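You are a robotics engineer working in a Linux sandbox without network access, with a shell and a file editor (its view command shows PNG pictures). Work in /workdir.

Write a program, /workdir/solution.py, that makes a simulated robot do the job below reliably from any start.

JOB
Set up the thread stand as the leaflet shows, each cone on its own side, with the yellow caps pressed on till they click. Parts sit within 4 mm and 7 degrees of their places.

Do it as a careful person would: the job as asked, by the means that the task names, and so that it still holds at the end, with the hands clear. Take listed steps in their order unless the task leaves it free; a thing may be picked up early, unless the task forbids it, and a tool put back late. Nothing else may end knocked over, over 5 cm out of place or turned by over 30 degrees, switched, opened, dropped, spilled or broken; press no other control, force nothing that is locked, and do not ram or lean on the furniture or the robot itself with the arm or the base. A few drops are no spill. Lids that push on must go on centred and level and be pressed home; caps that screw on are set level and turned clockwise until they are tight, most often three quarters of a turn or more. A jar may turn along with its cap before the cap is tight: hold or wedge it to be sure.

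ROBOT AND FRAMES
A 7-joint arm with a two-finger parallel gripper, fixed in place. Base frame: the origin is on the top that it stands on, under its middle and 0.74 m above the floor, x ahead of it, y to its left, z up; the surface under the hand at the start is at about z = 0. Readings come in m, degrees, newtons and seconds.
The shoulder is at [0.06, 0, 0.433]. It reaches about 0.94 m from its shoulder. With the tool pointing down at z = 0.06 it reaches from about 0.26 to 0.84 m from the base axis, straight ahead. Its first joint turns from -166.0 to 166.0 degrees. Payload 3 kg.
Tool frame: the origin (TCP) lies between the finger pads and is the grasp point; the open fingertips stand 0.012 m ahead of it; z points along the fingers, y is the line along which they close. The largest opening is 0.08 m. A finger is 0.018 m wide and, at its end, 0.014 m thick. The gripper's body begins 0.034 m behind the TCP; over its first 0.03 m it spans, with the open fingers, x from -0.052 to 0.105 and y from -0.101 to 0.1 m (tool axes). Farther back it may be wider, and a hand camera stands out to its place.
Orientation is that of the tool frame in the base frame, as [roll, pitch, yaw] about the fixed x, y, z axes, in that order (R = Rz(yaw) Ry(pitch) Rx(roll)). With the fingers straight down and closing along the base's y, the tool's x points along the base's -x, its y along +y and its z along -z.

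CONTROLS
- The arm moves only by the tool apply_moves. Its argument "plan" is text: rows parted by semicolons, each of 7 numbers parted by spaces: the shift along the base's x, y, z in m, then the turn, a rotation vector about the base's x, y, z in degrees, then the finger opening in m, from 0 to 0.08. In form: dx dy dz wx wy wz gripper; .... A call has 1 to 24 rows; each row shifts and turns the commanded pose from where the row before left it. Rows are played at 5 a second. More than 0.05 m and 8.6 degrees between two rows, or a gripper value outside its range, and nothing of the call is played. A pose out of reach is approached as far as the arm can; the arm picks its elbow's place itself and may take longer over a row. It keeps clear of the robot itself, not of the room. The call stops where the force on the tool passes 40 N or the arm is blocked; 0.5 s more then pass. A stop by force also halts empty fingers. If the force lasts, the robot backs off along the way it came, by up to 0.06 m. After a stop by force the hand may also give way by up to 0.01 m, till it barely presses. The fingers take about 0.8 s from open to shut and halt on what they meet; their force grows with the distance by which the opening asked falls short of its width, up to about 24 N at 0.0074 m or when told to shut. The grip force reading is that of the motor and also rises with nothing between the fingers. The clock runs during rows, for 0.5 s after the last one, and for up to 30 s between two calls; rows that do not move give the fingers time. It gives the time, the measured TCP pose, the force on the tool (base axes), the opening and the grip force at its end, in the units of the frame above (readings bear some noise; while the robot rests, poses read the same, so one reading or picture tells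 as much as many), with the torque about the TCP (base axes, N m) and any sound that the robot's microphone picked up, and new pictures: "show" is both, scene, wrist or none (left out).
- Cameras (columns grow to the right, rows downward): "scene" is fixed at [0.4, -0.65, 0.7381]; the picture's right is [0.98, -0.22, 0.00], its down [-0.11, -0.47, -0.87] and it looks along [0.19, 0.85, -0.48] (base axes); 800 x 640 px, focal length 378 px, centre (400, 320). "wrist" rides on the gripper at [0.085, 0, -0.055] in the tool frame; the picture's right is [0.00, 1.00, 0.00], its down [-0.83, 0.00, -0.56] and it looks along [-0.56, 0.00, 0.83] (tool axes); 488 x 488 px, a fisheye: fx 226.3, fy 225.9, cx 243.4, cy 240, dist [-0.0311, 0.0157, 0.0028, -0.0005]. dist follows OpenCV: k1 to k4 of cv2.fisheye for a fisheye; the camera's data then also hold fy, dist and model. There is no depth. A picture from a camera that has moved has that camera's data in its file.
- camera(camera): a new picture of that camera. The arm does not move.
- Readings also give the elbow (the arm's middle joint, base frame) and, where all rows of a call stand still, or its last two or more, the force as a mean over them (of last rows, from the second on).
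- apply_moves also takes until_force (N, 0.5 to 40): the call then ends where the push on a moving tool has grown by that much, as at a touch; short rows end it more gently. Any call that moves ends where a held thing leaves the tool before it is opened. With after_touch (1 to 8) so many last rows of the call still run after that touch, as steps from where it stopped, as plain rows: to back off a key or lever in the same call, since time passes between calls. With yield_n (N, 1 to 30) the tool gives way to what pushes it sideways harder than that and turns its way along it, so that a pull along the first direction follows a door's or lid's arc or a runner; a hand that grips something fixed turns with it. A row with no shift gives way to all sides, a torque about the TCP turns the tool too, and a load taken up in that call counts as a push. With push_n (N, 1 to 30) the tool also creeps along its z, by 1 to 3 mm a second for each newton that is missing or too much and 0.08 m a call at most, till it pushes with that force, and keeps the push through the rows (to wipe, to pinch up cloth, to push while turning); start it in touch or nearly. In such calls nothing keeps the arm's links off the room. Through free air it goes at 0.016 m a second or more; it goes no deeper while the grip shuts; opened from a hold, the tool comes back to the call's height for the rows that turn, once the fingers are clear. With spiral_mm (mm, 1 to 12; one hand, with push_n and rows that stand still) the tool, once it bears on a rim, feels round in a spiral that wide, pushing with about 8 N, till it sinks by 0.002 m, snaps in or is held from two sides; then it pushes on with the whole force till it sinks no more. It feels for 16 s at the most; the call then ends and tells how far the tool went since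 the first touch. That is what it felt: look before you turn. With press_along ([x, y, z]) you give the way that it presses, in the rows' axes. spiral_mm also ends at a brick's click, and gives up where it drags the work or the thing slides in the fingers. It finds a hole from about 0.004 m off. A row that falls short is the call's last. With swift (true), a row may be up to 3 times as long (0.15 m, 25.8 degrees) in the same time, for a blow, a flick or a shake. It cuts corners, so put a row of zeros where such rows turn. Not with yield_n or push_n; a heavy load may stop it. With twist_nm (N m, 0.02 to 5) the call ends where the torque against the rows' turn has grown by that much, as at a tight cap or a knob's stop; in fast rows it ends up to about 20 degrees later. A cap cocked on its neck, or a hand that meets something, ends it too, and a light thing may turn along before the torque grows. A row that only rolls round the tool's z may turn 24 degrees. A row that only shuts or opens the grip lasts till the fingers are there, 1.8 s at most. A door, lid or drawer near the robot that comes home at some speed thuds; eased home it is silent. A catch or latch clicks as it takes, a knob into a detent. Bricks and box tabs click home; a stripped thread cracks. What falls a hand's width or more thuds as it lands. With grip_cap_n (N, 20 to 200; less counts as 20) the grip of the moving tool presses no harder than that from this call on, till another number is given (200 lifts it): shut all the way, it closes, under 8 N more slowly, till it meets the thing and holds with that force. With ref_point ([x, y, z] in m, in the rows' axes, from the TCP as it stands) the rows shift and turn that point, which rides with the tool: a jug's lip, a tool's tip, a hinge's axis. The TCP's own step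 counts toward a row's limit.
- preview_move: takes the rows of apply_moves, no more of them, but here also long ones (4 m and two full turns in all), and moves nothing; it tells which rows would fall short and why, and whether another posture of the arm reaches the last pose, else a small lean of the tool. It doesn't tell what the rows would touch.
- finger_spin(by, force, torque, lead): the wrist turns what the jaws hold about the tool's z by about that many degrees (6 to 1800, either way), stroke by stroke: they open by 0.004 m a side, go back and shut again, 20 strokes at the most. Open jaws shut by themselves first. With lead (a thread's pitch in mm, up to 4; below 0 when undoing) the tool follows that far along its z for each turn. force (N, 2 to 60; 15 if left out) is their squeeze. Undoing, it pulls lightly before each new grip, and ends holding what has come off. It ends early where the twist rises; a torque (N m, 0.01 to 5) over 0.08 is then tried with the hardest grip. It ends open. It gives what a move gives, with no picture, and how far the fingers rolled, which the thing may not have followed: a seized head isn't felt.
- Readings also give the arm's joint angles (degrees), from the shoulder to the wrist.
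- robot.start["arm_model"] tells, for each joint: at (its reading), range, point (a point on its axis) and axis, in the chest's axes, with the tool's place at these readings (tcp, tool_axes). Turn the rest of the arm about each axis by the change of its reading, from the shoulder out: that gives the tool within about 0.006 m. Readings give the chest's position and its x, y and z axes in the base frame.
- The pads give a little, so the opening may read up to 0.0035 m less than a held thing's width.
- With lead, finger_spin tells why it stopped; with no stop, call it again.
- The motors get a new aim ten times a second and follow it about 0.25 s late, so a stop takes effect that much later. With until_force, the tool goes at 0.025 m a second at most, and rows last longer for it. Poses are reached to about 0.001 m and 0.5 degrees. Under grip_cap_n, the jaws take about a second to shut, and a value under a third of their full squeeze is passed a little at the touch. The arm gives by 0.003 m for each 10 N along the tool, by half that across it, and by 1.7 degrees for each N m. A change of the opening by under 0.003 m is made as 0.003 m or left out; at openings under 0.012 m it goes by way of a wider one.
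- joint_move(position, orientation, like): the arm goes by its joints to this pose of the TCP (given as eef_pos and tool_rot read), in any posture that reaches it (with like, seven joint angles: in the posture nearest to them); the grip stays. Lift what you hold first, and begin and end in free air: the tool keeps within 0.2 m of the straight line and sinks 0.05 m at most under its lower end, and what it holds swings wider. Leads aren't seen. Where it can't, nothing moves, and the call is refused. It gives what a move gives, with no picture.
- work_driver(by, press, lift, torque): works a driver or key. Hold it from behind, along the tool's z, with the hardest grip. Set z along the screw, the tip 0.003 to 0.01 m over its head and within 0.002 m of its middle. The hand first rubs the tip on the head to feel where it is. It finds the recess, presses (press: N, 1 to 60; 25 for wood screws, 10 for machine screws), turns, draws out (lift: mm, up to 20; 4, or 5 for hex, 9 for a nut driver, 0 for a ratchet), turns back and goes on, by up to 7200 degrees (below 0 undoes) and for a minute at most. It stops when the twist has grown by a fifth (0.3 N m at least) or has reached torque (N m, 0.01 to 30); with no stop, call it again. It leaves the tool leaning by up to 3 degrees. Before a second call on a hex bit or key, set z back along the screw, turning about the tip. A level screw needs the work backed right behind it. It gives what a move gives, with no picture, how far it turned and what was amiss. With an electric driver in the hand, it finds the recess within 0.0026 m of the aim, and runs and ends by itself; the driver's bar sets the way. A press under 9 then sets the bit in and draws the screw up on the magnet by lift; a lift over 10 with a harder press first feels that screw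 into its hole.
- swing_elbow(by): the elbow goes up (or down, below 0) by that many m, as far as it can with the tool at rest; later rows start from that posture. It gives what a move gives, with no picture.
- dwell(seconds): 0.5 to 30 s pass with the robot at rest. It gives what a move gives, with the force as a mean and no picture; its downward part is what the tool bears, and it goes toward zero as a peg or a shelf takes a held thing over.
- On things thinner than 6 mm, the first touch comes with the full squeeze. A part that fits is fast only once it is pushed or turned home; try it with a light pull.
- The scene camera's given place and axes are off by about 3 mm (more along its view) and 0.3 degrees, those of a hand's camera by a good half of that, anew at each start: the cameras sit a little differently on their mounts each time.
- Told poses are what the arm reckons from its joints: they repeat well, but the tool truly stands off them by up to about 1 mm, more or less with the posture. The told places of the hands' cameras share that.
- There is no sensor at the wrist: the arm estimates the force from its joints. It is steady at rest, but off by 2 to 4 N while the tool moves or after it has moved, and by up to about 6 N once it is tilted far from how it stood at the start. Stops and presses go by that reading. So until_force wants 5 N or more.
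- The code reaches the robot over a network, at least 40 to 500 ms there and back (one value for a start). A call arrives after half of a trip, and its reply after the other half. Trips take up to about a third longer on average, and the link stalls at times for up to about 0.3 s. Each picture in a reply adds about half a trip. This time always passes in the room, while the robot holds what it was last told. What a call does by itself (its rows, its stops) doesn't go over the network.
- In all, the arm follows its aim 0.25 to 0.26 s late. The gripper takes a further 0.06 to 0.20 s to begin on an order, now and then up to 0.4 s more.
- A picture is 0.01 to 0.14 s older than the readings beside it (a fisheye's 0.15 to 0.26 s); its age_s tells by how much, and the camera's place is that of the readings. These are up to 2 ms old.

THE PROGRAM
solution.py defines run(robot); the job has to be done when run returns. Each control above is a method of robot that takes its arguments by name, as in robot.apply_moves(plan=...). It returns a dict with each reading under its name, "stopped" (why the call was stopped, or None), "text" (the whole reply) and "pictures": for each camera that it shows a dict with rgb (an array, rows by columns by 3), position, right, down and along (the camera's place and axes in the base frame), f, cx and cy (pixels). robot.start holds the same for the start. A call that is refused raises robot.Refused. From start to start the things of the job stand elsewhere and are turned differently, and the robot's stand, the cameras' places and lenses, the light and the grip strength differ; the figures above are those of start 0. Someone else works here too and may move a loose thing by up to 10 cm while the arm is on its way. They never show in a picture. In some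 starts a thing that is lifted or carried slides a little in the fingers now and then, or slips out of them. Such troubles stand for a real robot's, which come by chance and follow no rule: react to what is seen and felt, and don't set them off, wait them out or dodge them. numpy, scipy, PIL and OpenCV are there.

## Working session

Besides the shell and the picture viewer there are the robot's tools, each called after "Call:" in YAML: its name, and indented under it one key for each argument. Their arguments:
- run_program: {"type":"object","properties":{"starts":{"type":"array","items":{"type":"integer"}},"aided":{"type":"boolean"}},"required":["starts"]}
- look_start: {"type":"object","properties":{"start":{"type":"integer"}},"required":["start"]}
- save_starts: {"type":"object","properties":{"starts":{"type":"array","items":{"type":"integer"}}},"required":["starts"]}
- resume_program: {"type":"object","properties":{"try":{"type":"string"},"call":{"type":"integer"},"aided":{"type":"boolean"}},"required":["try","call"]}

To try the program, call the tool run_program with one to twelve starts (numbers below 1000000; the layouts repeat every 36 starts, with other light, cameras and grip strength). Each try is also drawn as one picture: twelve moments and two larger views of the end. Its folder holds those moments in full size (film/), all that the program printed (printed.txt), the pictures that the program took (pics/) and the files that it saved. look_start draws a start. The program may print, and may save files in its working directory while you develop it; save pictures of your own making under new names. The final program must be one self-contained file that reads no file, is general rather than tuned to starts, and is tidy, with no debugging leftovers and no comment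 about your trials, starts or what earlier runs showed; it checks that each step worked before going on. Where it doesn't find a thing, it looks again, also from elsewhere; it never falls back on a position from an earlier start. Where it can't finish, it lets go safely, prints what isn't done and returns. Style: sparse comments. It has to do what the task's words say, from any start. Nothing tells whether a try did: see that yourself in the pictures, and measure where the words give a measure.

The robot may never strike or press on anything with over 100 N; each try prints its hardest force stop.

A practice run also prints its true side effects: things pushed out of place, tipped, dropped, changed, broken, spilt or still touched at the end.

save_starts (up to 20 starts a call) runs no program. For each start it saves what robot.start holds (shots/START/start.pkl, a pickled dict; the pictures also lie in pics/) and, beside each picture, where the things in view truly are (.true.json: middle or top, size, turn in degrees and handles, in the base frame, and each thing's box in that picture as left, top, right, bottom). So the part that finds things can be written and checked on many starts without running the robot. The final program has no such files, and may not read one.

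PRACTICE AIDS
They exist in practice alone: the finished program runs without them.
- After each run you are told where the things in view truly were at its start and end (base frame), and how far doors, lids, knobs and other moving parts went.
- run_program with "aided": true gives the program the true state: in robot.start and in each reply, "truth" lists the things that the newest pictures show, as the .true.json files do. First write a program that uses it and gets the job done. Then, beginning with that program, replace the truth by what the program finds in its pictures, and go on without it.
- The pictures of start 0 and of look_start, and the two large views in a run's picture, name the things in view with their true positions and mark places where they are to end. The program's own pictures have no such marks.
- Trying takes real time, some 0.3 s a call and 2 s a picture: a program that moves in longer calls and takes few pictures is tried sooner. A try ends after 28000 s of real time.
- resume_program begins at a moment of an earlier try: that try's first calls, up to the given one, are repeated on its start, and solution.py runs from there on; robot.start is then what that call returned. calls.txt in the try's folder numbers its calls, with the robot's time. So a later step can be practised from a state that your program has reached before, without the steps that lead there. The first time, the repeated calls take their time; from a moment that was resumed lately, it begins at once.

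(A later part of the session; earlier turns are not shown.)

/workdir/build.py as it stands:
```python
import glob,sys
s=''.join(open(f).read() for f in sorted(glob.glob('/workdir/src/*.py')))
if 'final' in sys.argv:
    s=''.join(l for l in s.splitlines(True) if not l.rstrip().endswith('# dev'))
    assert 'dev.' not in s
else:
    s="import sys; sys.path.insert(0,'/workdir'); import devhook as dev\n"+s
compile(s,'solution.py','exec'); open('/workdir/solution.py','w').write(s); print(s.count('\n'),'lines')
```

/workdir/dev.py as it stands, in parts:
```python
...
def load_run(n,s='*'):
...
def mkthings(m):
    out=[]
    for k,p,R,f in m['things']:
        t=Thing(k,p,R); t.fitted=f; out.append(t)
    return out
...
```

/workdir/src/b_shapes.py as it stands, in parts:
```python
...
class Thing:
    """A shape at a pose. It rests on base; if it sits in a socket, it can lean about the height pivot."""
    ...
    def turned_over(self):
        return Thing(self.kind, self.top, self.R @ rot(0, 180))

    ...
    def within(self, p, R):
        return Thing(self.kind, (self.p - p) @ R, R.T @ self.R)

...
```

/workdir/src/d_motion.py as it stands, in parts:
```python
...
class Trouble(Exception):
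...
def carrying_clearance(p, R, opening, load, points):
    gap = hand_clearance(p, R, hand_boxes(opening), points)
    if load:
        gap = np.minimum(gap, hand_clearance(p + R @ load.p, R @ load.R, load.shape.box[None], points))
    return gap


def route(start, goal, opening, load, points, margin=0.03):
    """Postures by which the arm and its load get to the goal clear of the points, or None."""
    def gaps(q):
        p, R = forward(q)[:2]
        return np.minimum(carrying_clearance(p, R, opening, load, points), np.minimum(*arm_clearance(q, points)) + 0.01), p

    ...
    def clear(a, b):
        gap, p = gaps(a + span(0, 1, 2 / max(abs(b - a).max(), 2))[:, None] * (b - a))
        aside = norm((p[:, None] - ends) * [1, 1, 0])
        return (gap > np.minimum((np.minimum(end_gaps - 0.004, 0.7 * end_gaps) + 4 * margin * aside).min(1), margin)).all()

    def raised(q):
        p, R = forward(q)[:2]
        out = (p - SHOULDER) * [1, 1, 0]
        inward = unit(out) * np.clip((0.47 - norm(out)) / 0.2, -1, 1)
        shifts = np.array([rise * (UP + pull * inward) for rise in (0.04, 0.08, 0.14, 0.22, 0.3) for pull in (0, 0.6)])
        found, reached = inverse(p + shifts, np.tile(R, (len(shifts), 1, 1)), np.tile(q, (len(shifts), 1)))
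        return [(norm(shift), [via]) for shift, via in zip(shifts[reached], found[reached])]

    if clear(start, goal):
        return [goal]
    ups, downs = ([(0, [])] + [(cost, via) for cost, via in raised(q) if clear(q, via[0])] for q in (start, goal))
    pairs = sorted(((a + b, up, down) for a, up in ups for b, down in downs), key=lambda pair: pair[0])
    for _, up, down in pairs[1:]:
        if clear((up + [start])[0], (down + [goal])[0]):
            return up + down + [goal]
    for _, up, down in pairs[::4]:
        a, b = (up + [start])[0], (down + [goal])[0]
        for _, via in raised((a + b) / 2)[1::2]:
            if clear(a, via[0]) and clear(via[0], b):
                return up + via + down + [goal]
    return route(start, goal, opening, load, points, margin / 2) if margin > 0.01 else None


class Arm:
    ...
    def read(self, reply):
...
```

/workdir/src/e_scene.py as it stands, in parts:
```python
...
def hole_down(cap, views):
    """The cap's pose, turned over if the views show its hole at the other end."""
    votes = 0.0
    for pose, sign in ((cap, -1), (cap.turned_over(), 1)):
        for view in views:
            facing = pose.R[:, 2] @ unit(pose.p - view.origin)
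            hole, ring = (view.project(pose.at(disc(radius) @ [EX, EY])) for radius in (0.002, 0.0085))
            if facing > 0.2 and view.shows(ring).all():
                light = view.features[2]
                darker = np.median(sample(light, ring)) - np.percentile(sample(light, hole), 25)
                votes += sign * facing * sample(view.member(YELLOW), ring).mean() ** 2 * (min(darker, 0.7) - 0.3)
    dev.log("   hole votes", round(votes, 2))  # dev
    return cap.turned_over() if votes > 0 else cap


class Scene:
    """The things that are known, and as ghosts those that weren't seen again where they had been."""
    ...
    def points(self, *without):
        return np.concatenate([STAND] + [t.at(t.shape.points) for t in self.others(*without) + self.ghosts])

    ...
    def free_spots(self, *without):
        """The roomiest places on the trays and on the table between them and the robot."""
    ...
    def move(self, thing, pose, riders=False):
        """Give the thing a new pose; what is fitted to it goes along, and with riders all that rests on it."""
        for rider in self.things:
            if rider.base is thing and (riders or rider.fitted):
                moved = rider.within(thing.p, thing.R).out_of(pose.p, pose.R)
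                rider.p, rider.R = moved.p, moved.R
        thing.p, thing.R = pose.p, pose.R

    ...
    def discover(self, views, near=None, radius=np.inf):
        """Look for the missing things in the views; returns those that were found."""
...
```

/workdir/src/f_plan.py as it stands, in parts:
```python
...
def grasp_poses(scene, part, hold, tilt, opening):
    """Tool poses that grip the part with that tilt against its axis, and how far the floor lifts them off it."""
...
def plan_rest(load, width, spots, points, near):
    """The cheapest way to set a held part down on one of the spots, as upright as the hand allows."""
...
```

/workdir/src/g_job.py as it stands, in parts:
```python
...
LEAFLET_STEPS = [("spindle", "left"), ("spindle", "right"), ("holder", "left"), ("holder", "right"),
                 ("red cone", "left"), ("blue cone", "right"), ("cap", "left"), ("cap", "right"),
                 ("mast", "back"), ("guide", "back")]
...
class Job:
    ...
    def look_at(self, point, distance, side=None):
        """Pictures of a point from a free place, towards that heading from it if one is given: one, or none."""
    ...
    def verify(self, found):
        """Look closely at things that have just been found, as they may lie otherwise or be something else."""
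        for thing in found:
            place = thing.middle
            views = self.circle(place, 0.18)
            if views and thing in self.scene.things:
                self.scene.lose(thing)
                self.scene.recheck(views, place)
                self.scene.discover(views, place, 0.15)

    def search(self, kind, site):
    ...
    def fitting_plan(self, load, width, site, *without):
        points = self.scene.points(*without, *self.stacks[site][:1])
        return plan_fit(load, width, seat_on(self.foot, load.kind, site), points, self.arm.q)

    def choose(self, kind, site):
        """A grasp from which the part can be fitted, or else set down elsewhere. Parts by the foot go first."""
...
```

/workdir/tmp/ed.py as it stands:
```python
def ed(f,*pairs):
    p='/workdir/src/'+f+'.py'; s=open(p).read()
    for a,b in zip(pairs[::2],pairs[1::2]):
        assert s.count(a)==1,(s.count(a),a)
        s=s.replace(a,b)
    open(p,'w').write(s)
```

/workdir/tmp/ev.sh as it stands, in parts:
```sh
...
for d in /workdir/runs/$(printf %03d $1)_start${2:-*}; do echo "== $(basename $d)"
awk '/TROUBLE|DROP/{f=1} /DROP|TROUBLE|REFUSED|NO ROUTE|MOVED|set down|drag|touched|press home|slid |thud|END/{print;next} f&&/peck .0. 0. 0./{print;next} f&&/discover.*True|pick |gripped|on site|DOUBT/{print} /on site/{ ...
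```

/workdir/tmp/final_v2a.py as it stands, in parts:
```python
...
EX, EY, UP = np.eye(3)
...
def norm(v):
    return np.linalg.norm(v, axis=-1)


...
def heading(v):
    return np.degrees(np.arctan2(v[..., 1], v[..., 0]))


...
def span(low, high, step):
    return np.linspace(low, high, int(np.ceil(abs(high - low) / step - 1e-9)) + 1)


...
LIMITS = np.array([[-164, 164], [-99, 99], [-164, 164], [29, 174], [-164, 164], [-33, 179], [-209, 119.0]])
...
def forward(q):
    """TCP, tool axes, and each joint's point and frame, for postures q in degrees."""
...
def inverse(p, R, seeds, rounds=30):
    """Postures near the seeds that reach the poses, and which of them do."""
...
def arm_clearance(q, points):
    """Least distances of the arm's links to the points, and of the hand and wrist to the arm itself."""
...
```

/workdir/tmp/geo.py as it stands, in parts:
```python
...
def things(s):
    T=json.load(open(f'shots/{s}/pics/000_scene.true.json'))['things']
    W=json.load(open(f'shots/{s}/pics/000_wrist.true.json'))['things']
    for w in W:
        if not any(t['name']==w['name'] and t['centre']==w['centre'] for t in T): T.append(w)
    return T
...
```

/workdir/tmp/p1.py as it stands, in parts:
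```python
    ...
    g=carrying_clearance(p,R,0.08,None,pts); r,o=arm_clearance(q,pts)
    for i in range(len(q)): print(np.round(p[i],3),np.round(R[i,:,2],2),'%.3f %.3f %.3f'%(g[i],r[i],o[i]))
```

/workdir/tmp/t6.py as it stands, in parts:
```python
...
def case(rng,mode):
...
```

View /workdir/tmp/o.png

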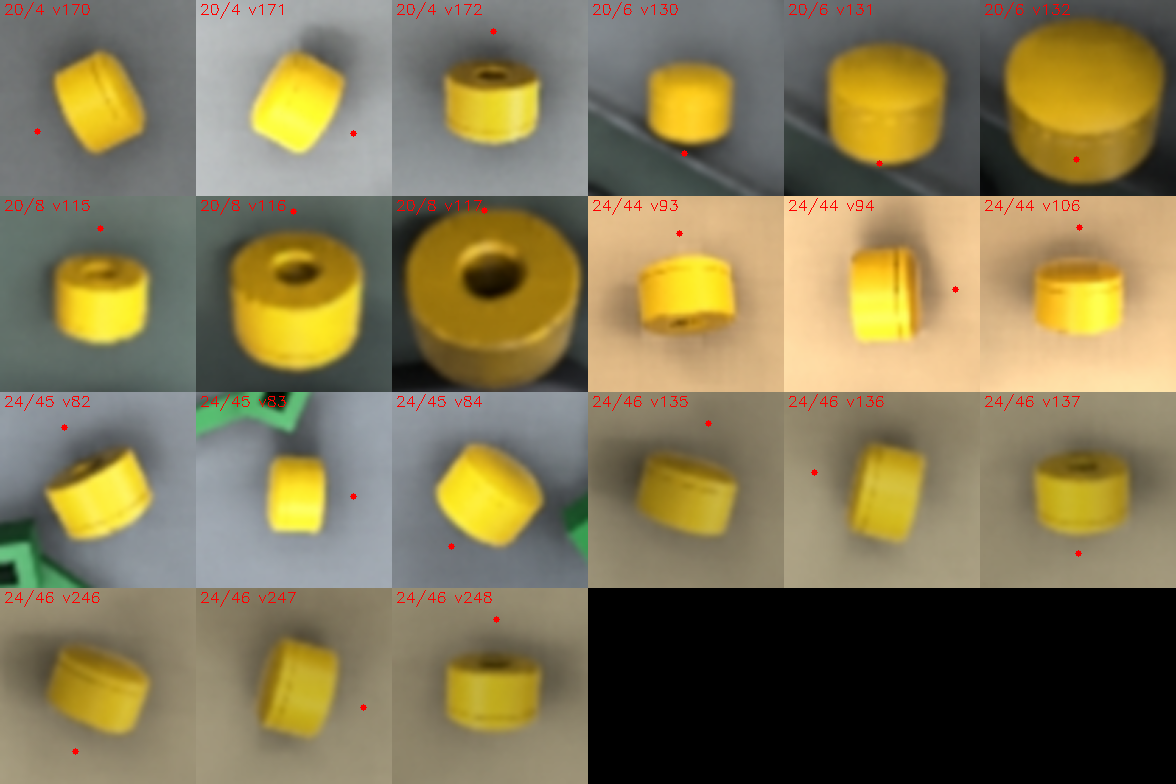

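```bash
cd /workdir && python3 - <<'E'
exec(open('/workdir/tmp/ed.py').read())
ed('e_scene','''    return cap.turned_over() if votes > 0 else cap''','''    return cap.turned_over() if votes > 0.03 else cap''')
ed('g_job','''                self.scene.discover(views, place, 0.15)
''','''                for cap in self.scene.discover(views, place, 0.15):
                    if cap.kind == "cap" and 45 < cap.lean < 135:
                        along = self.look_at(cap.middle + 0.09 * cap.R[:, 2], 0.16, heading(cap.R[:, 2]))
                        self.scene.move(cap, hole_down(cap, views + along))
''')
E
cat > tmp/p2.py <<'E'
exec(open('dev.py').read())
M=load_run(24,45); m=[m for m in M.values() if m['call']==384][0]
sc=Scene(); sc.things=mkthings(m); load=Thing(*m['load'])
a=np.array([97,41,-49,163,131,41,46.]); b=np.array([21,33,0,108,0,54,-1.])
pts=sc.points(); t0=time.time()
path=route(a,b,0.025,load,pts); print(path and np.round(path),time.time()-t0)
for x,y in zip([a]+(path or []),path or [b]):
    q=x+span(0,1,.1)[:,None]*(y-x); p,R=forward(q)[:2]
    g=carrying_clearance(p,R,0.025,load,pts); r,o=arm_clearance(q,pts)
    for i in range(len(q)): print(np.round(p[i],3),np.round(R[i,:,2],2),'%.3f %.3f %.3f'%(g[i],r[i],o[i]))
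E
python3 tmp/p2.py
```

```text
None 3.2103819847106934
[0.301 0.105 0.079] [ 0.13  0.22 -0.97] 0.005 0.052 0.064
[0.306 0.139 0.064] [-0.02  0.27 -0.96] -0.021 0.013 0.094
[0.314 0.172 0.056] [-0.16  0.3  -0.94] -0.024 -0.010 0.124
[0.326 0.2   0.053] [-0.28  0.3  -0.91] -0.027 0.002 0.152
[0.345 0.224 0.057] [-0.37  0.29 -0.88] -0.012 0.040 0.189
[0.37  0.242 0.065] [-0.44  0.25 -0.86] 0.004 0.082 0.223
[0.402 0.252 0.078] [-0.47  0.2  -0.86] 0.036 0.096 0.260
[0.443 0.255 0.096] [-0.47  0.14 -0.87] 0.056 0.085 0.289
[0.49  0.249 0.119] [-0.43  0.07 -0.9 ] 0.031 0.095 0.291
[0.543 0.233 0.148] [-0.35 -0.01 -0.94] 0.033 0.125 0.291
[0.6   0.207 0.184] [-0.24 -0.09 -0.97] 0.034 0.168 0.290
```

```bash
cd /workdir && cat > tmp/p3.py <<'E'
exec(open('tmp/t6.py').read().split("if __name__")[0])
import pickle
F='tmp/routes_%s_%s.pkl'%(mode,sys.argv[3])
if not os.path.exists(F):
    C=[]
    for i in range(N):
        s,k,j,th=case(np.random.default_rng([int(sys.argv[3]),i]),mode); kind,site=LEAFLET_STEPS[k]
        try: g=j.choose(kind,site)
        except Trouble: continue
        p,R,_=(v[g.number] for v in grasp_poses(j.scene,th,g.hold,g.tilt,g.opening)); load=th.within(p,R)
        C.append((i,'to',np.array([heading(th.p),-5,0,135,0,50,-45.]),g.posture,0.08,None,j.scene.points()))
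        pl=j.fitting_plan(load,g.hold.width,site,th); j.scene.things.remove(th)
        if g.hold.makeshift or np.isinf(pl.cost): pl=plan_rest(load,g.hold.width,j.scene.free_spots(),j.scene.points(),j.arm.q)
        q=inverse((p+.06*UP)[None],R[None],g.posture[None])[0][0]
        C.append((i,kind,q,pl.posture,g.hold.width,(kind,load.p,load.R),j.scene.points()))
    pickle.dump(C,open(F,'wb'))
bad=0; C=pickle.load(open(F,'rb')); T=[]
for i,kind,a,b,w,load,pts in C:
    t0=time.time(); r=route(a,b,w,load and Thing(*load),pts); T.append(time.time()-t0)
    if not r: bad+=1; print(i,kind,np.round(a),np.round(b),np.round(forward(a)[0],2),np.round(forward(b)[0],2),'%.1fs'%T[-1])
print(bad,'of',len(C),'max %.1f mean %.2f'%(max(T),np.mean(T)))
E
(timeout 560 python3 tmp/p3.py f 110 11 > tmp/a.txt 2>&1 &  timeout 560 python3 tmp/p3.py m 150 12 > tmp/b.txt 2>&1; wait); cat tmp/a.txt tmp/b.txt
```

```text
0 spindle [-104.   48.   55.  157. -114.   51.  -30.] [-137.   46.   33.  134.   27.   65.   24.] [ 0.33 -0.16  0.08] [ 0.15 -0.33  0.12] 3.1s
1 of 180 max 3.1 mean 0.21
0 of 300 max 2.6 mean 0.12
```

```bash
cd /workdir && python3 - <<'E'
exec(open('/workdir/tmp/ed.py').read())
ed('d_motion','''    for _, up, down in pairs[::4]:
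        a, b = (up + [start])[0], (down + [goal])[0]
        for _, via in raised((a + b) / 2)[1::2]:
            if clear(a, via[0]) and clear(via[0], b):
                return up + via + down + [goal]
''','''    for _, up, down in pairs[::4] + pairs[-1:]:
        a, b = (up + [start])[0], (down + [goal])[0]
        for via in [via[0] for _, via in raised((a + b) / 2)[1::2]] + detours((a + b) / 2):
            if clear(a, via) and clear(via, b):
                return up + [via] + down + [goal]
''','''    if clear(start, goal):
''','''    def detours(q):
        near = np.clip(q + scatter.normal(0, 25, (60, 7)), LIMITS[:, 0] + 10, LIMITS[:, 1] - 10)
        gap, p = gaps(near)
        return sorted(near[(gap > 0.08) & (p[:, 2] < 0.5)], key=lambda via: norm(via - q))[:5]

    scatter = np.random.default_rng(0)
    if clear(start, goal):
''')
E
python3 tmp/p2.py | head -8; python3 tmp/p3.py f 110 11;  python3 tmp/p3.py m 150 12
```

```text
[[113.  12. -73. 169. 113.  18.  50.]
 [ 52.  26. -54. 164.  62.  19.  13.]
 [ 21.  20.   0. 105.   0.  70.  -1.]
 [ 21.  33.   0. 108.   0.  54.  -1.]] 2.823056936264038
[0.301 0.105 0.079] [ 0.13  0.22 -0.97] 0.005 0.052 0.064
[0.305 0.108 0.091] [ 0.13  0.22 -0.97] 0.006 0.058 0.067
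[0.307 0.11  0.102] [ 0.14  0.22 -0.96] 0.006 0.064 0.066
[0.309 0.111 0.112] [ 0.15  0.22 -0.96] 0.004 0.072 0.061
0 spindle [-104.   48.   55.  157. -114.   51.  -30.] [-137.   46.   33.  134.   27.   65.   24.] [ 0.33 -0.16  0.08] [ 0.15 -0.33  0.12] 4.8s
1 of 180 max 4.8 mean 0.22
0 of 300 max 1.4 mean 0.07
```

```bash
cd /workdir && echo '{"spindle":2,"cap":2,"mast":1}' > sabotage.json; python3 build.py; rm -rf tmp/src_v2b; cp -r src tmp/src_v2b
```

```text
1964 lines
```

Call:
run_program:
  starts: [47,48,49]
  aided: true

```text
start 47: the program ran to its end; ended at 1820 s after 889 calls; force stops 0; side effects: none; picture: runs/025_start47/film.png
truly, at the start (base frame, m): thread stand foot middle [0.537, 0.157, 0.018], turned -154.0 degrees; cone spindle middle [0.848, 0.339, 0.067], turned -133.0 degrees; cone holder middle [0.75, 0.403, 0.018], turned -133.0 degrees; red thread cone middle [0.377, -0.119, 0.044], turned -135.0 degrees; cone spindle middle [0.8, 0.288, 0.067], turned -133.0 degrees; cone holder middle [0.682, 0.33, 0.018], turned -133.0 degrees; blue thread cone middle [0.454, -0.04, 0.044], turned -135.0 degrees; guide mast middle [0.752, 0.237, 0.091], turned -133.0 degrees; thread guide middle [0.325, 0.01, 0.013], turned -135.0 degrees; spindle cap middle [0.415, 0.027, 0.013], turned -135.0 degrees; spindle cap middle [0.31, -0.08, 0.013], turned -135.0 degrees; thread cone tray middle [0.366, -0.03, 0.007], turned -135.0 degrees; thread stand leaflet middle [0.739, -0.045, 0.133], turned -135.0 degrees
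truly, at the end (base frame, m): thread stand foot middle [0.537, 0.157, 0.018], turned -154.0 degrees; cone holder middle [0.479, 0.148, 0.042], turned -178.0 degrees; red thread cone middle [0.579, 0.196, 0.078], turned -95.0 degrees; cone spindle middle [0.48, 0.149, 0.073], turned 61.0 degrees; cone holder middle [0.579, 0.197, 0.042], turned -149.0 degrees; blue thread cone middle [0.479, 0.148, 0.078], turned -109.0 degrees; guide mast middle [0.555, 0.122, 0.097], turned 24.0 degrees; thread guide middle [0.543, 0.147, 0.172], turned -156.0 degrees; spindle cap middle [0.579, 0.197, 0.132], turned 97.0 degrees; spindle cap middle [0.515, 0.164, 0.019], turned 18.0 degrees; thread stand leaflet middle [0.739, -0.045, 0.133], turned -135.0 degrees; thread cone tray middle [0.366, -0.03, 0.007], turned -135.0 degrees; spindle tray middle [0.748, 0.335, 0.014], turned -133.0 degrees
spindle, left: dropped on purpose
spindle, left: dropped on purpose
spindle, left: the spindle isn't where it was
spindle, left: the spindle needs another grip
spindle, right: the spindle had to be drawn out
spindle, right: the spindle needs another grip
holder, right: the holder isn't where it was
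cap, left: dropped on purpose
cap, left: dropped on purpose
cap, left: the cap had to be drawn out
cap, left: the cap had to be drawn out
cap, left: the cap had to be drawn out
cap, left: the cap needs another grip
cap, right: the cap can't be reached where it is
cap, right: the cap can't be reached where it is
cap, right: the cap can't be reached where it is
cap, right: the cap can't be reached where it is
cap, right: the cap can't be reached where it is
cap, right: the cap can't be reached where it is
cap, right: the cap can't be reached where it is
cap, right: the cap can't be reached where it is
cap, right: the cap can't be reached where it is
cap, right: the cap can't be reached where it is
cap, right: the cap can't be reached where it is
cap, right: the cap can't be reached where it is
cap, right: the cap can't be reached where it is
cap, right: the cap can't be reached where it is
mast, back: dropped on purpose
mast, back: the mast needs another grip
Not fitted: cap (right)

start 48: the program ran to its end; ended at 1714 s after 857 calls; force stops 0; side effects: none; picture: runs/025_start48/film.png
truly, at the start (base frame, m): thread stand foot middle [0.532, 0.145, 0.018], turned 1.0 degrees; cone spindle middle [0.182, 0.279, 0.067], turned 2.0 degrees; cone holder middle [0.207, 0.165, 0.018], turned 2.0 degrees; red thread cone middle [0.825, 0.274, 0.044], turned 12.0 degrees; cone spindle middle [0.252, 0.282, 0.067], turned 2.0 degrees; cone holder middle [0.306, 0.169, 0.018], turned 2.0 degrees; blue thread cone middle [0.718, 0.251, 0.044], turned 12.0 degrees; guide mast middle [0.322, 0.285, 0.091], turned 2.0 degrees; thread guide middle [0.797, 0.137, 0.013], turned 12.0 degrees; spindle cap middle [0.713, 0.174, 0.013], turned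 12.0 degrees; spindle cap middle [0.86, 0.204, 0.013], turned 12.0 degrees; spindle tray middle [0.255, 0.212, 0.014], turned 2.0 degrees; thread stand leaflet middle [0.51, 0.455, 0.133], turned 0.0 degrees
truly, at the end (base frame, m): thread stand foot middle [0.532, 0.145, 0.018], turned 1.0 degrees; cone holder middle [0.588, 0.128, 0.042], turned -43.0 degrees; red thread cone middle [0.478, 0.125, 0.078], turned -15.0 degrees; cone holder middle [0.478, 0.125, 0.042], turned -20.0 degrees; blue thread cone middle [0.588, 0.128, 0.078], turned 8.0 degrees; guide mast middle [0.531, 0.184, 0.097], turned -179.0 degrees; thread guide middle [0.532, 0.155, 0.171], turned 1.0 degrees; spindle cap middle [0.588, 0.128, 0.132], turned 9.0 degrees; spindle cap middle [0.477, 0.125, 0.132], turned -179.0 degrees; thread stand leaflet middle [0.51, 0.455, 0.133], turned 0.0 degrees; thread cone tray middle [0.786, 0.194, 0.007], turned 12.0 degrees; spindle tray middle [0.254, 0.212, 0.014], turned 2.0 degrees
spindle, left: dropped on purpose
spindle, left: dropped on purpose
spindle, right: the mast isn't where it was
spindle, right: the spindle needs another grip
cap, left: dropped on purpose
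cap, left: dropped on purpose
cap, right: the cap had to be drawn out
cap, right: the cap had to be drawn out
cap, right: the cap had to be drawn out
cap, right: the cap had to be drawn out
cap, right: the cap had to be drawn out
cap, right: the cap had to be drawn out
cap, right: the hand met something on its way to the cap
cap, right: the cap isn't where it was
cap, right: the cap isn't where it was
cap, right: the fingers didn't close on the cap alone
mast, back: dropped on purpose
mast, back: the mast had to be drawn out
mast, back: the mast had to be drawn out
The thread stand is set up.

start 49: the program ran to its end; ended at 2182 s after 1092 calls; force stops 0; side effects: none; picture: runs/025_start49/film.png
truly, at the start (base frame, m): thread stand foot middle [0.493, -0.266, 0.018], turned -161.0 degrees; cone spindle middle [0.811, -0.365, 0.067], turned 173.0 degrees; cone holder middle [0.805, -0.249, 0.018], turned 173.0 degrees; red thread cone middle [0.165, -0.345, 0.044], turned 174.0 degrees; cone spindle middle [0.742, -0.357, 0.067], turned 173.0 degrees; cone holder middle [0.705, -0.237, 0.018], turned 173.0 degrees; blue thread cone middle [0.274, -0.357, 0.044], turned 174.0 degrees; guide mast middle [0.672, -0.349, 0.091], turned 173.0 degrees; thread guide middle [0.234, -0.224, 0.013], turned 174.0 degrees; spindle cap middle [0.302, -0.285, 0.013], turned 174.0 degrees; spindle cap middle [0.153, -0.268, 0.013], turned 174.0 degrees; thread cone tray middle [0.227, -0.281, 0.007], turned 174.0 degrees; thread stand leaflet middle [0.49, -0.555, 0.133], turned 180.0 degrees
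truly, at the end (base frame, m): thread stand foot middle [0.493, -0.266, 0.018], turned -161.0 degrees; cone holder middle [0.435, -0.267, 0.042], turned -46.0 degrees; red thread cone middle [0.54, -0.232, 0.078], turned -124.0 degrees; cone holder middle [0.54, -0.232, 0.042], turned 165.0 degrees; blue thread cone middle [0.434, -0.267, 0.078], turned -154.0 degrees; guide mast middle [0.505, -0.303, 0.097], turned -162.0 degrees; thread guide middle [0.497, -0.276, 0.171], turned -162.0 degrees; spindle cap middle [0.54, -0.232, 0.132], turned -48.0 degrees; spindle cap middle [0.435, -0.267, 0.132], turned 54.0 degrees; thread stand leaflet middle [0.49, -0.555, 0.133], turned 180.0 degrees; thread cone tray middle [0.227, -0.281, 0.007], turned 174.0 degrees; spindle tray middle [0.808, -0.339, 0.014], turned 176.0 degrees
spindle, left: dropped on purpose
spindle, left: dropped on purpose
spindle, right: the spindle had to be drawn out
spindle, right: the spindle had to be drawn out
spindle, right: the spindle had to be drawn out
spindle, right: the spindle had to be drawn out
spindle, right: the spindle had to be drawn out
spindle, right: the spindle had to be drawn out
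spindle, right: the spindle had to be drawn out
spindle, right: the spindle had to be drawn out
spindle, right: the spindle had to be drawn out
spindle, right: the spindle had to be drawn out
spindle, right: the spindle had to be drawn out
spindle, right: the spindle had to be drawn out
spindle, right: the spindle needs another grip
cap, left: dropped on purpose
cap, left: the hand met something on its way to the cap
cap, left: the cap needs another grip
cap, left: the cap isn't where it was
cap, left: dropped on purpose
cap, left: the cap needs another grip
cap, right: the cap needs another grip
mast, back: dropped on purpose
mast, back: the mast needs another grip
mast, back: the mast needs another grip
The thread stand is set up.
```

```bash
cd /workdir; for s in 47 48 49; do echo == $s; grep -E "DROP| end |drag |MOVED|REFUSED|NO ROUTE|hole votes|set down|gauge|on site (spindle|mast) 0\.[3-9]|met something|didn't close" runs/025_start$s/log.txt | sed 's/  */ /g; s/tcp.*//; s/cone spindle/spindle/; s/spindle cap/cap/' | cut -c1-110 | awk '!(/hole votes/ && $NF<-0.3)' | head -48; done
```

```text
== 47
 84.6 c37 DROP spindle [0.725, 0.258, 0.315]
 155.8 c68 DROP spindle [0.732, 0.289, 0.387]
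 216.4 c90 end 0.0105 expected 0.012
 308.4 c127 end 0.0105 expected 0.012
 334.0 c139 set down 17.6 [0.467 0.311 0.006] 80
 406.4 c173 end 0.0107 expected 0.012
 447.1 c192 gauge 0.9 [ 0.8 -0.5 -0.5]
 462.0 c204 on site spindle 0.46 err -0.6 -0.6 -2.3 lean 0.2/0 -1.8
 462.0 c204 drag spindle 8.1 [0.777 0.267 0.034] [-0.034 0.029 0. ]
 496.6 c221 MOVED spindle [0.798, 0.229, 0.019] 37.0 -> [0.762, 0.258, 0.014] 34.0 tilt 86 
 547.1 c238 end 0.0105 expected 0.012
 571.8 c250 set down 15.8 [0.471 0.308 0.008] 64
 641.1 c285 end 0.0107 expected 0.012
 682.2 c304 gauge 1.7 [ 1.7 -1.6 -1.3]
 697.5 c316 on site spindle 0.56 err 0.2 -1.6 -2.2 lean 0.2/0 -1.7
 750.7 c349 MOVED cone holder [0.75, 0.402, 0.018] -133.0 -> [0.742, 0.349, 0.018] -131.0 tilt 0 
 944.1 c454 DROP cap [0.562, 0.154, 0.176]
 966.6 c466 hole votes -0.21
 966.6 c466 hole votes -0.21
 966.6 c466 hole votes -0.21
 984.7 c473 hole votes 0.02
 984.7 c473 hole votes 0.02
 984.7 c473 hole votes -0.01
 995.7 c477 hole votes 0.21
1021.9 c491 DROP cap [0.562, 0.191, 0.216]
1066.1 c510 hole votes 0.68
1066.1 c510 hole votes 0.73
1066.1 c510 drag cap 5.0 [0.502 0.102 0.051] [ 0.008 -0.044 0. ]
1116.7 c532 drag cap 4.9 [0.504 0.101 0.051] [ 0.008 -0.044 0. ]
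1154.9 c550 MOVED cap [0.499, 0.11, 0.023] -54.0 -> [0.504, 0.1, 0.023] -59.0 tilt 85 
1164.8 c554 drag cap 3.8 [0.503 0.096 0.05 ] [ 0.008 -0.044 0. ]
1202.1 c570 MOVED cap [0.504, 0.1, 0.023] -59.0 -> [0.509, 0.091, 0.023] -50.0 tilt 85 
1233.3 c585 set down 20.1 [ 0.404 -0.073 0.022] 88
1276.1 c607 hole votes 0.01
1290.0 c613 hole votes -0.12
1290.0 c613 hole votes 0.03
1298.2 c615 hole votes -0.3
1318.3 c625 REFUSED [-64. 34. 37. 150. 70. 18. 20.] [ -33. 38. 44. 117. 22. 52. -124.] it found no way there; 
1595.2 c771 DROP mast [0.627, 0.156, 0.261]
1653.4 c796 set down 0.3 [ 0.44 -0.04 0.005] 0
1718.5 c828 end 0.0073 expected 0.008
1750.1 c844 gauge 2.1 [-0.5 -2.1 1.1]
1765.7 c856 on site mast 0.36 err -1.6 1.5 -2.6 yaw -0.0 lean 1.1/0 -2.1
== 48
 86.3 c37 DROP spindle [0.311, 0.255, 0.336]
 150.4 c65 DROP spindle [0.416, 0.265, 0.254]
 204.3 c88 end 0.0106 expected 0.012
 241.9 c105 gauge 5.4 [ 1.4 0.3 -1.3]
 245.1 c107 gauge -0.1 [ 0.9 -1.6 -2.1]
 260.1 c119 on site spindle 0.43 err 0.8 -0.2 -0.8 lean 0.9/0 -0.3
 283.6 c129 end 0.0069 expected 0.008
 301.7 c137 MOVED spindle [0.322, 0.313, 0.016] -68.0 -> [0.321, 0.316, 0.016] -68.0 tilt 84 
 350.9 c163 set down 0.4 [0.44 0.28 0. ] 0
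 462.9 c220 end 0.0069 expected 0.008
 493.4 c236 gauge 1.0 [ 3.4 -3.2 -0.4]
 508.2 c248 on site spindle 0.49 err 1.4 0.6 -1.0 lean 0.6/0 -0.5
 696.3 c359 DROP cap [0.586, 0.153, 0.225]
 748.6 c387 DROP cap [0.486, 0.125, 0.229]
 766.9 c396 hole votes -0.05
 766.9 c396 hole votes -0.05
 784.5 c402 hole votes 0.0
 784.5 c402 hole votes 0.0
 784.5 c402 hole votes 0.0
 793.5 c405 hole votes 0.02
 838.1 c430 drag cap 6.5 [0.553 0.166 0.051] [0.034 0.029 0. ]
 868.3 c446 MOVED cap [0.552, 0.157, 0.023] 63.0 -> [0.557, 0.162, 0.023] 46.0 tilt 90 
 880.8 c450 drag cap 7.1 [0.556 0.17 0.051] [0.023 0.039 0. ]
 911.6 c465 MOVED cap [0.557, 0.162, 0.023] 46.0 -> [0.564, 0.171, 0.023] 37.0 tilt 85 
 924.4 c470 hole votes 0.0
 924.4 c470 hole votes -0.2
 943.4 c476 hole votes 0.0
 943.4 c476 hole votes 0.0
 943.4 c476 hole votes 0.0
 951.8 c478 hole votes 0.06
 951.8 c478 drag cap 6.2 [0.569 0.178 0.051] [0.034 0.029 0. ]
 992.5 c497 drag cap 6.0 [0.567 0.179 0.051] [0.034 0.029 0. ]
1025.8 c512 MOVED cap [0.564, 0.171, 0.023] 37.0 -> [0.572, 0.177, 0.023] 27.0 tilt 85 
1038.1 c516 drag cap 4.4 [0.575 0.181 0.05 ] [0.023 0.039 0. ]
1079.9 c535 drag cap 4.1 [0.576 0.181 0.05 ] [0.023 0.039 0. ]
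1109.7 c550 MOVED cap [0.572, 0.177, 0.023] 27.0 -> [0.58, 0.185, 0.023] -115.0 tilt 85 
1122.1 c554 hole votes -0.07
1122.1 c554 hole votes -0.29
1160.4 c567 TROUBLE the hand met something on its way to the cap [0.583 0.187 0.039]
1212.6 c598 hole votes -0.24
1265.2 c623 TROUBLE the fingers didn't close on the cap alone [0.581 0.18 0.038]
1276.6 c632 MOVED cap [0.58, 0.185, 0.023] -115.0 -> [0.595, 0.283, 0.013] -100.0 tilt 90 
1289.0 c636 hole votes 0.18
1289.0 c636 hole votes 0.0
1289.0 c636 hole votes 0.06
1306.9 c642 hole votes 0.06
1311.8 c644 hole votes -0.23
1418.4 c716 DROP mast [0.44, 0.245, 0.219]
== 49
 82.8 c38 DROP spindle [0.745, -0.36, 0.384]
 88.0 c42 MOVED cone holder [0.705, -0.237, 0.018] 173.0 -> [0.708, -0.234, 0.018] 174.0 tilt 0 
 137.9 c66 DROP spindle [0.642, -0.283, 0.249]
 235.2 c109 end 0.0065 expected 0.008
 245.4 c114 MOVED spindle [0.644, -0.234, 0.02] -106.0 -> [0.642, -0.238, 0.02] -109.0 tilt 92 
 245.4 c114 MOVED spindle [0.719, -0.288, 0.01] -129.0 -> [0.716, -0.291, 0.01] 51.0 tilt 90 
 270.0 c127 gauge -0.4 [-0.8 1. 0.1]
 292.2 c145 on site spindle 0.46 err -1.0 0.2 -1.0 lean 0.5/0 -0.5
 292.2 c145 drag spindle 2.8 [ 0.702 -0.281 0.028] [ 0.034 -0.029 0. ]
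 324.3 c162 MOVED spindle [0.716, -0.291, 0.01] 51.0 -> [0.749, -0.319, 0.01] 51.0 tilt 90 
 334.0 c166 drag spindle 2.8 [ 0.703 -0.281 0.028] [ 0.034 -0.029 0. ]
 368.3 c182 MOVED spindle [0.749, -0.319, 0.01] 51.0 -> [0.766, -0.332, 0.01] 52.0 tilt 90 
 368.3 c182 MOVED cone holder [0.805, -0.249, 0.018] 173.0 -> [0.818, -0.26, 0.018] 174.0 tilt 0 
 368.3 c182 MOVED cone holder [0.708, -0.234, 0.018] 174.0 -> [0.722, -0.245, 0.018] 174.0 tilt 0 
 368.3 c182 MOVED spindle tray [0.75, -0.288, 0.014] 173.0 -> [0.764, -0.299, 0.014] 174.0 tilt 0 
 368.3 c182 MOVED guide mast [0.672, -0.349, 0.091] 173.0 -> [0.687, -0.361, 0.091] 174.0 tilt 0 
 377.9 c186 drag spindle 2.8 [ 0.717 -0.292 0.028] [ 0.034 -0.029 0. ]
 412.5 c202 MOVED spindle [0.766, -0.332, 0.01] 52.0 -> [0.804, -0.359, 0.01] 55.0 tilt 90 
 412.5 c202 MOVED cone holder [0.818, -0.26, 0.018] 174.0 -> [0.851, -0.283, 0.018] 177.0 tilt 0 
 412.5 c202 MOVED cone holder [0.722, -0.245, 0.018] 174.0 -> [0.754, -0.274, 0.018] 177.0 tilt 0 
 412.5 c202 MOVED spindle tray [0.764, -0.299, 0.014] 174.0 -> [0.8, -0.326, 0.014] 176.0 tilt 0 
 412.5 c202 MOVED guide mast [0.687, -0.361, 0.091] 174.0 -> [0.725, -0.391, 0.091] 176.0 tilt 0 
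 437.6 c213 drag spindle 4.4 [ 0.771 -0.332 0.031] [-0.042 0.015 0. ]
 473.1 c229 MOVED spindle [0.804, -0.359, 0.01] 55.0 -> [0.762, -0.342, 0.01] 55.0 tilt 90 
 497.5 c240 drag spindle 2.5 [ 0.761 -0.339 0.031] [ 0.042 -0.015 0. ]
 532.4 c256 MOVED spindle [0.762, -0.342, 0.01] 55.0 -> [0.784, -0.348, 0.01] 55.0 tilt 90 
 541.4 c260 drag spindle 2.2 [ 0.765 -0.333 0.031] [ 0.042 -0.015 0. ]
 570.2 c276 MOVED spindle [0.784, -0.348, 0.01] 55.0 -> [0.801, -0.355, 0.01] -126.0 tilt 90 
 579.1 c280 drag spindle 3.8 [ 0.77 -0.328 0.031] [ 0.023 -0.039 0. ]
 615.4 c299 drag spindle 4.4 [ 0.77 -0.329 0.031] [ 0.023 -0.039 0. ]
 642.9 c314 MOVED spindle [0.801, -0.355, 0.01] -126.0 -> [0.811, -0.372, 0.01] -126.0 tilt 90 
 642.9 c314 MOVED cone holder [0.851, -0.283, 0.018] 177.0 -> [0.859, -0.296, 0.018] 176.0 tilt 0 
 642.9 c314 MOVED cone holder [0.754, -0.274, 0.018] 177.0 -> [0.763, -0.286, 0.018] 177.0 tilt 0 
 642.9 c314 MOVED spindle tray [0.8, -0.326, 0.014] 176.0 -> [0.808, -0.338, 0.014] 176.0 tilt 0 
 642.9 c314 MOVED guide mast [0.725, -0.391, 0.091] 176.0 -> [0.733, -0.403, 0.091] 176.0 tilt 0 
 737.7 c347 drag spindle 4.2 [ 0.779 -0.345 0.031] [-0.042 0.015 0. ]
 769.0 c364 MOVED spindle [0.811, -0.372, 0.01] -126.0 -> [0.769, -0.357, 0.01] -126.0 tilt 90 
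 795.4 c375 drag spindle 2.7 [ 0.768 -0.353 0.031] [0.045 0. 0. ]
 828.4 c391 MOVED spindle [0.769, -0.357, 0.01] -126.0 -> [0.778, -0.358, 0.01] -126.0 tilt 90 
 837.6 c395 drag spindle 3.3 [ 0.776 -0.352 0.031] [0.045 0. 0. ]
 865.3 c411 MOVED spindle [0.778, -0.358, 0.01] -126.0 -> [0.779, -0.361, 0.01] -126.0 tilt 90 
 875.0 c415 drag spindle 4.6 [ 0.748 -0.334 0.031] [0.045 0. 0. ]
 909.6 c431 MOVED spindle [0.779, -0.361, 0.01] -126.0 -> [0.788, -0.37, 0.01] -132.0 tilt 90 
 941.7 c447 set down 0.4 [ 0.44 -0.16 0. ] 0
1022.5 c486 end 0.0067 expected 0.008
1053.9 c502 gauge 1.0 [0.4 1.4 2. ]
1068.7 c514 on site spindle 0.35 err 0.8 0.3 -1.3 lean 0.6/0 -0.8
1264.3 c628 DROP cap [0.49, -0.266, 0.203]
```

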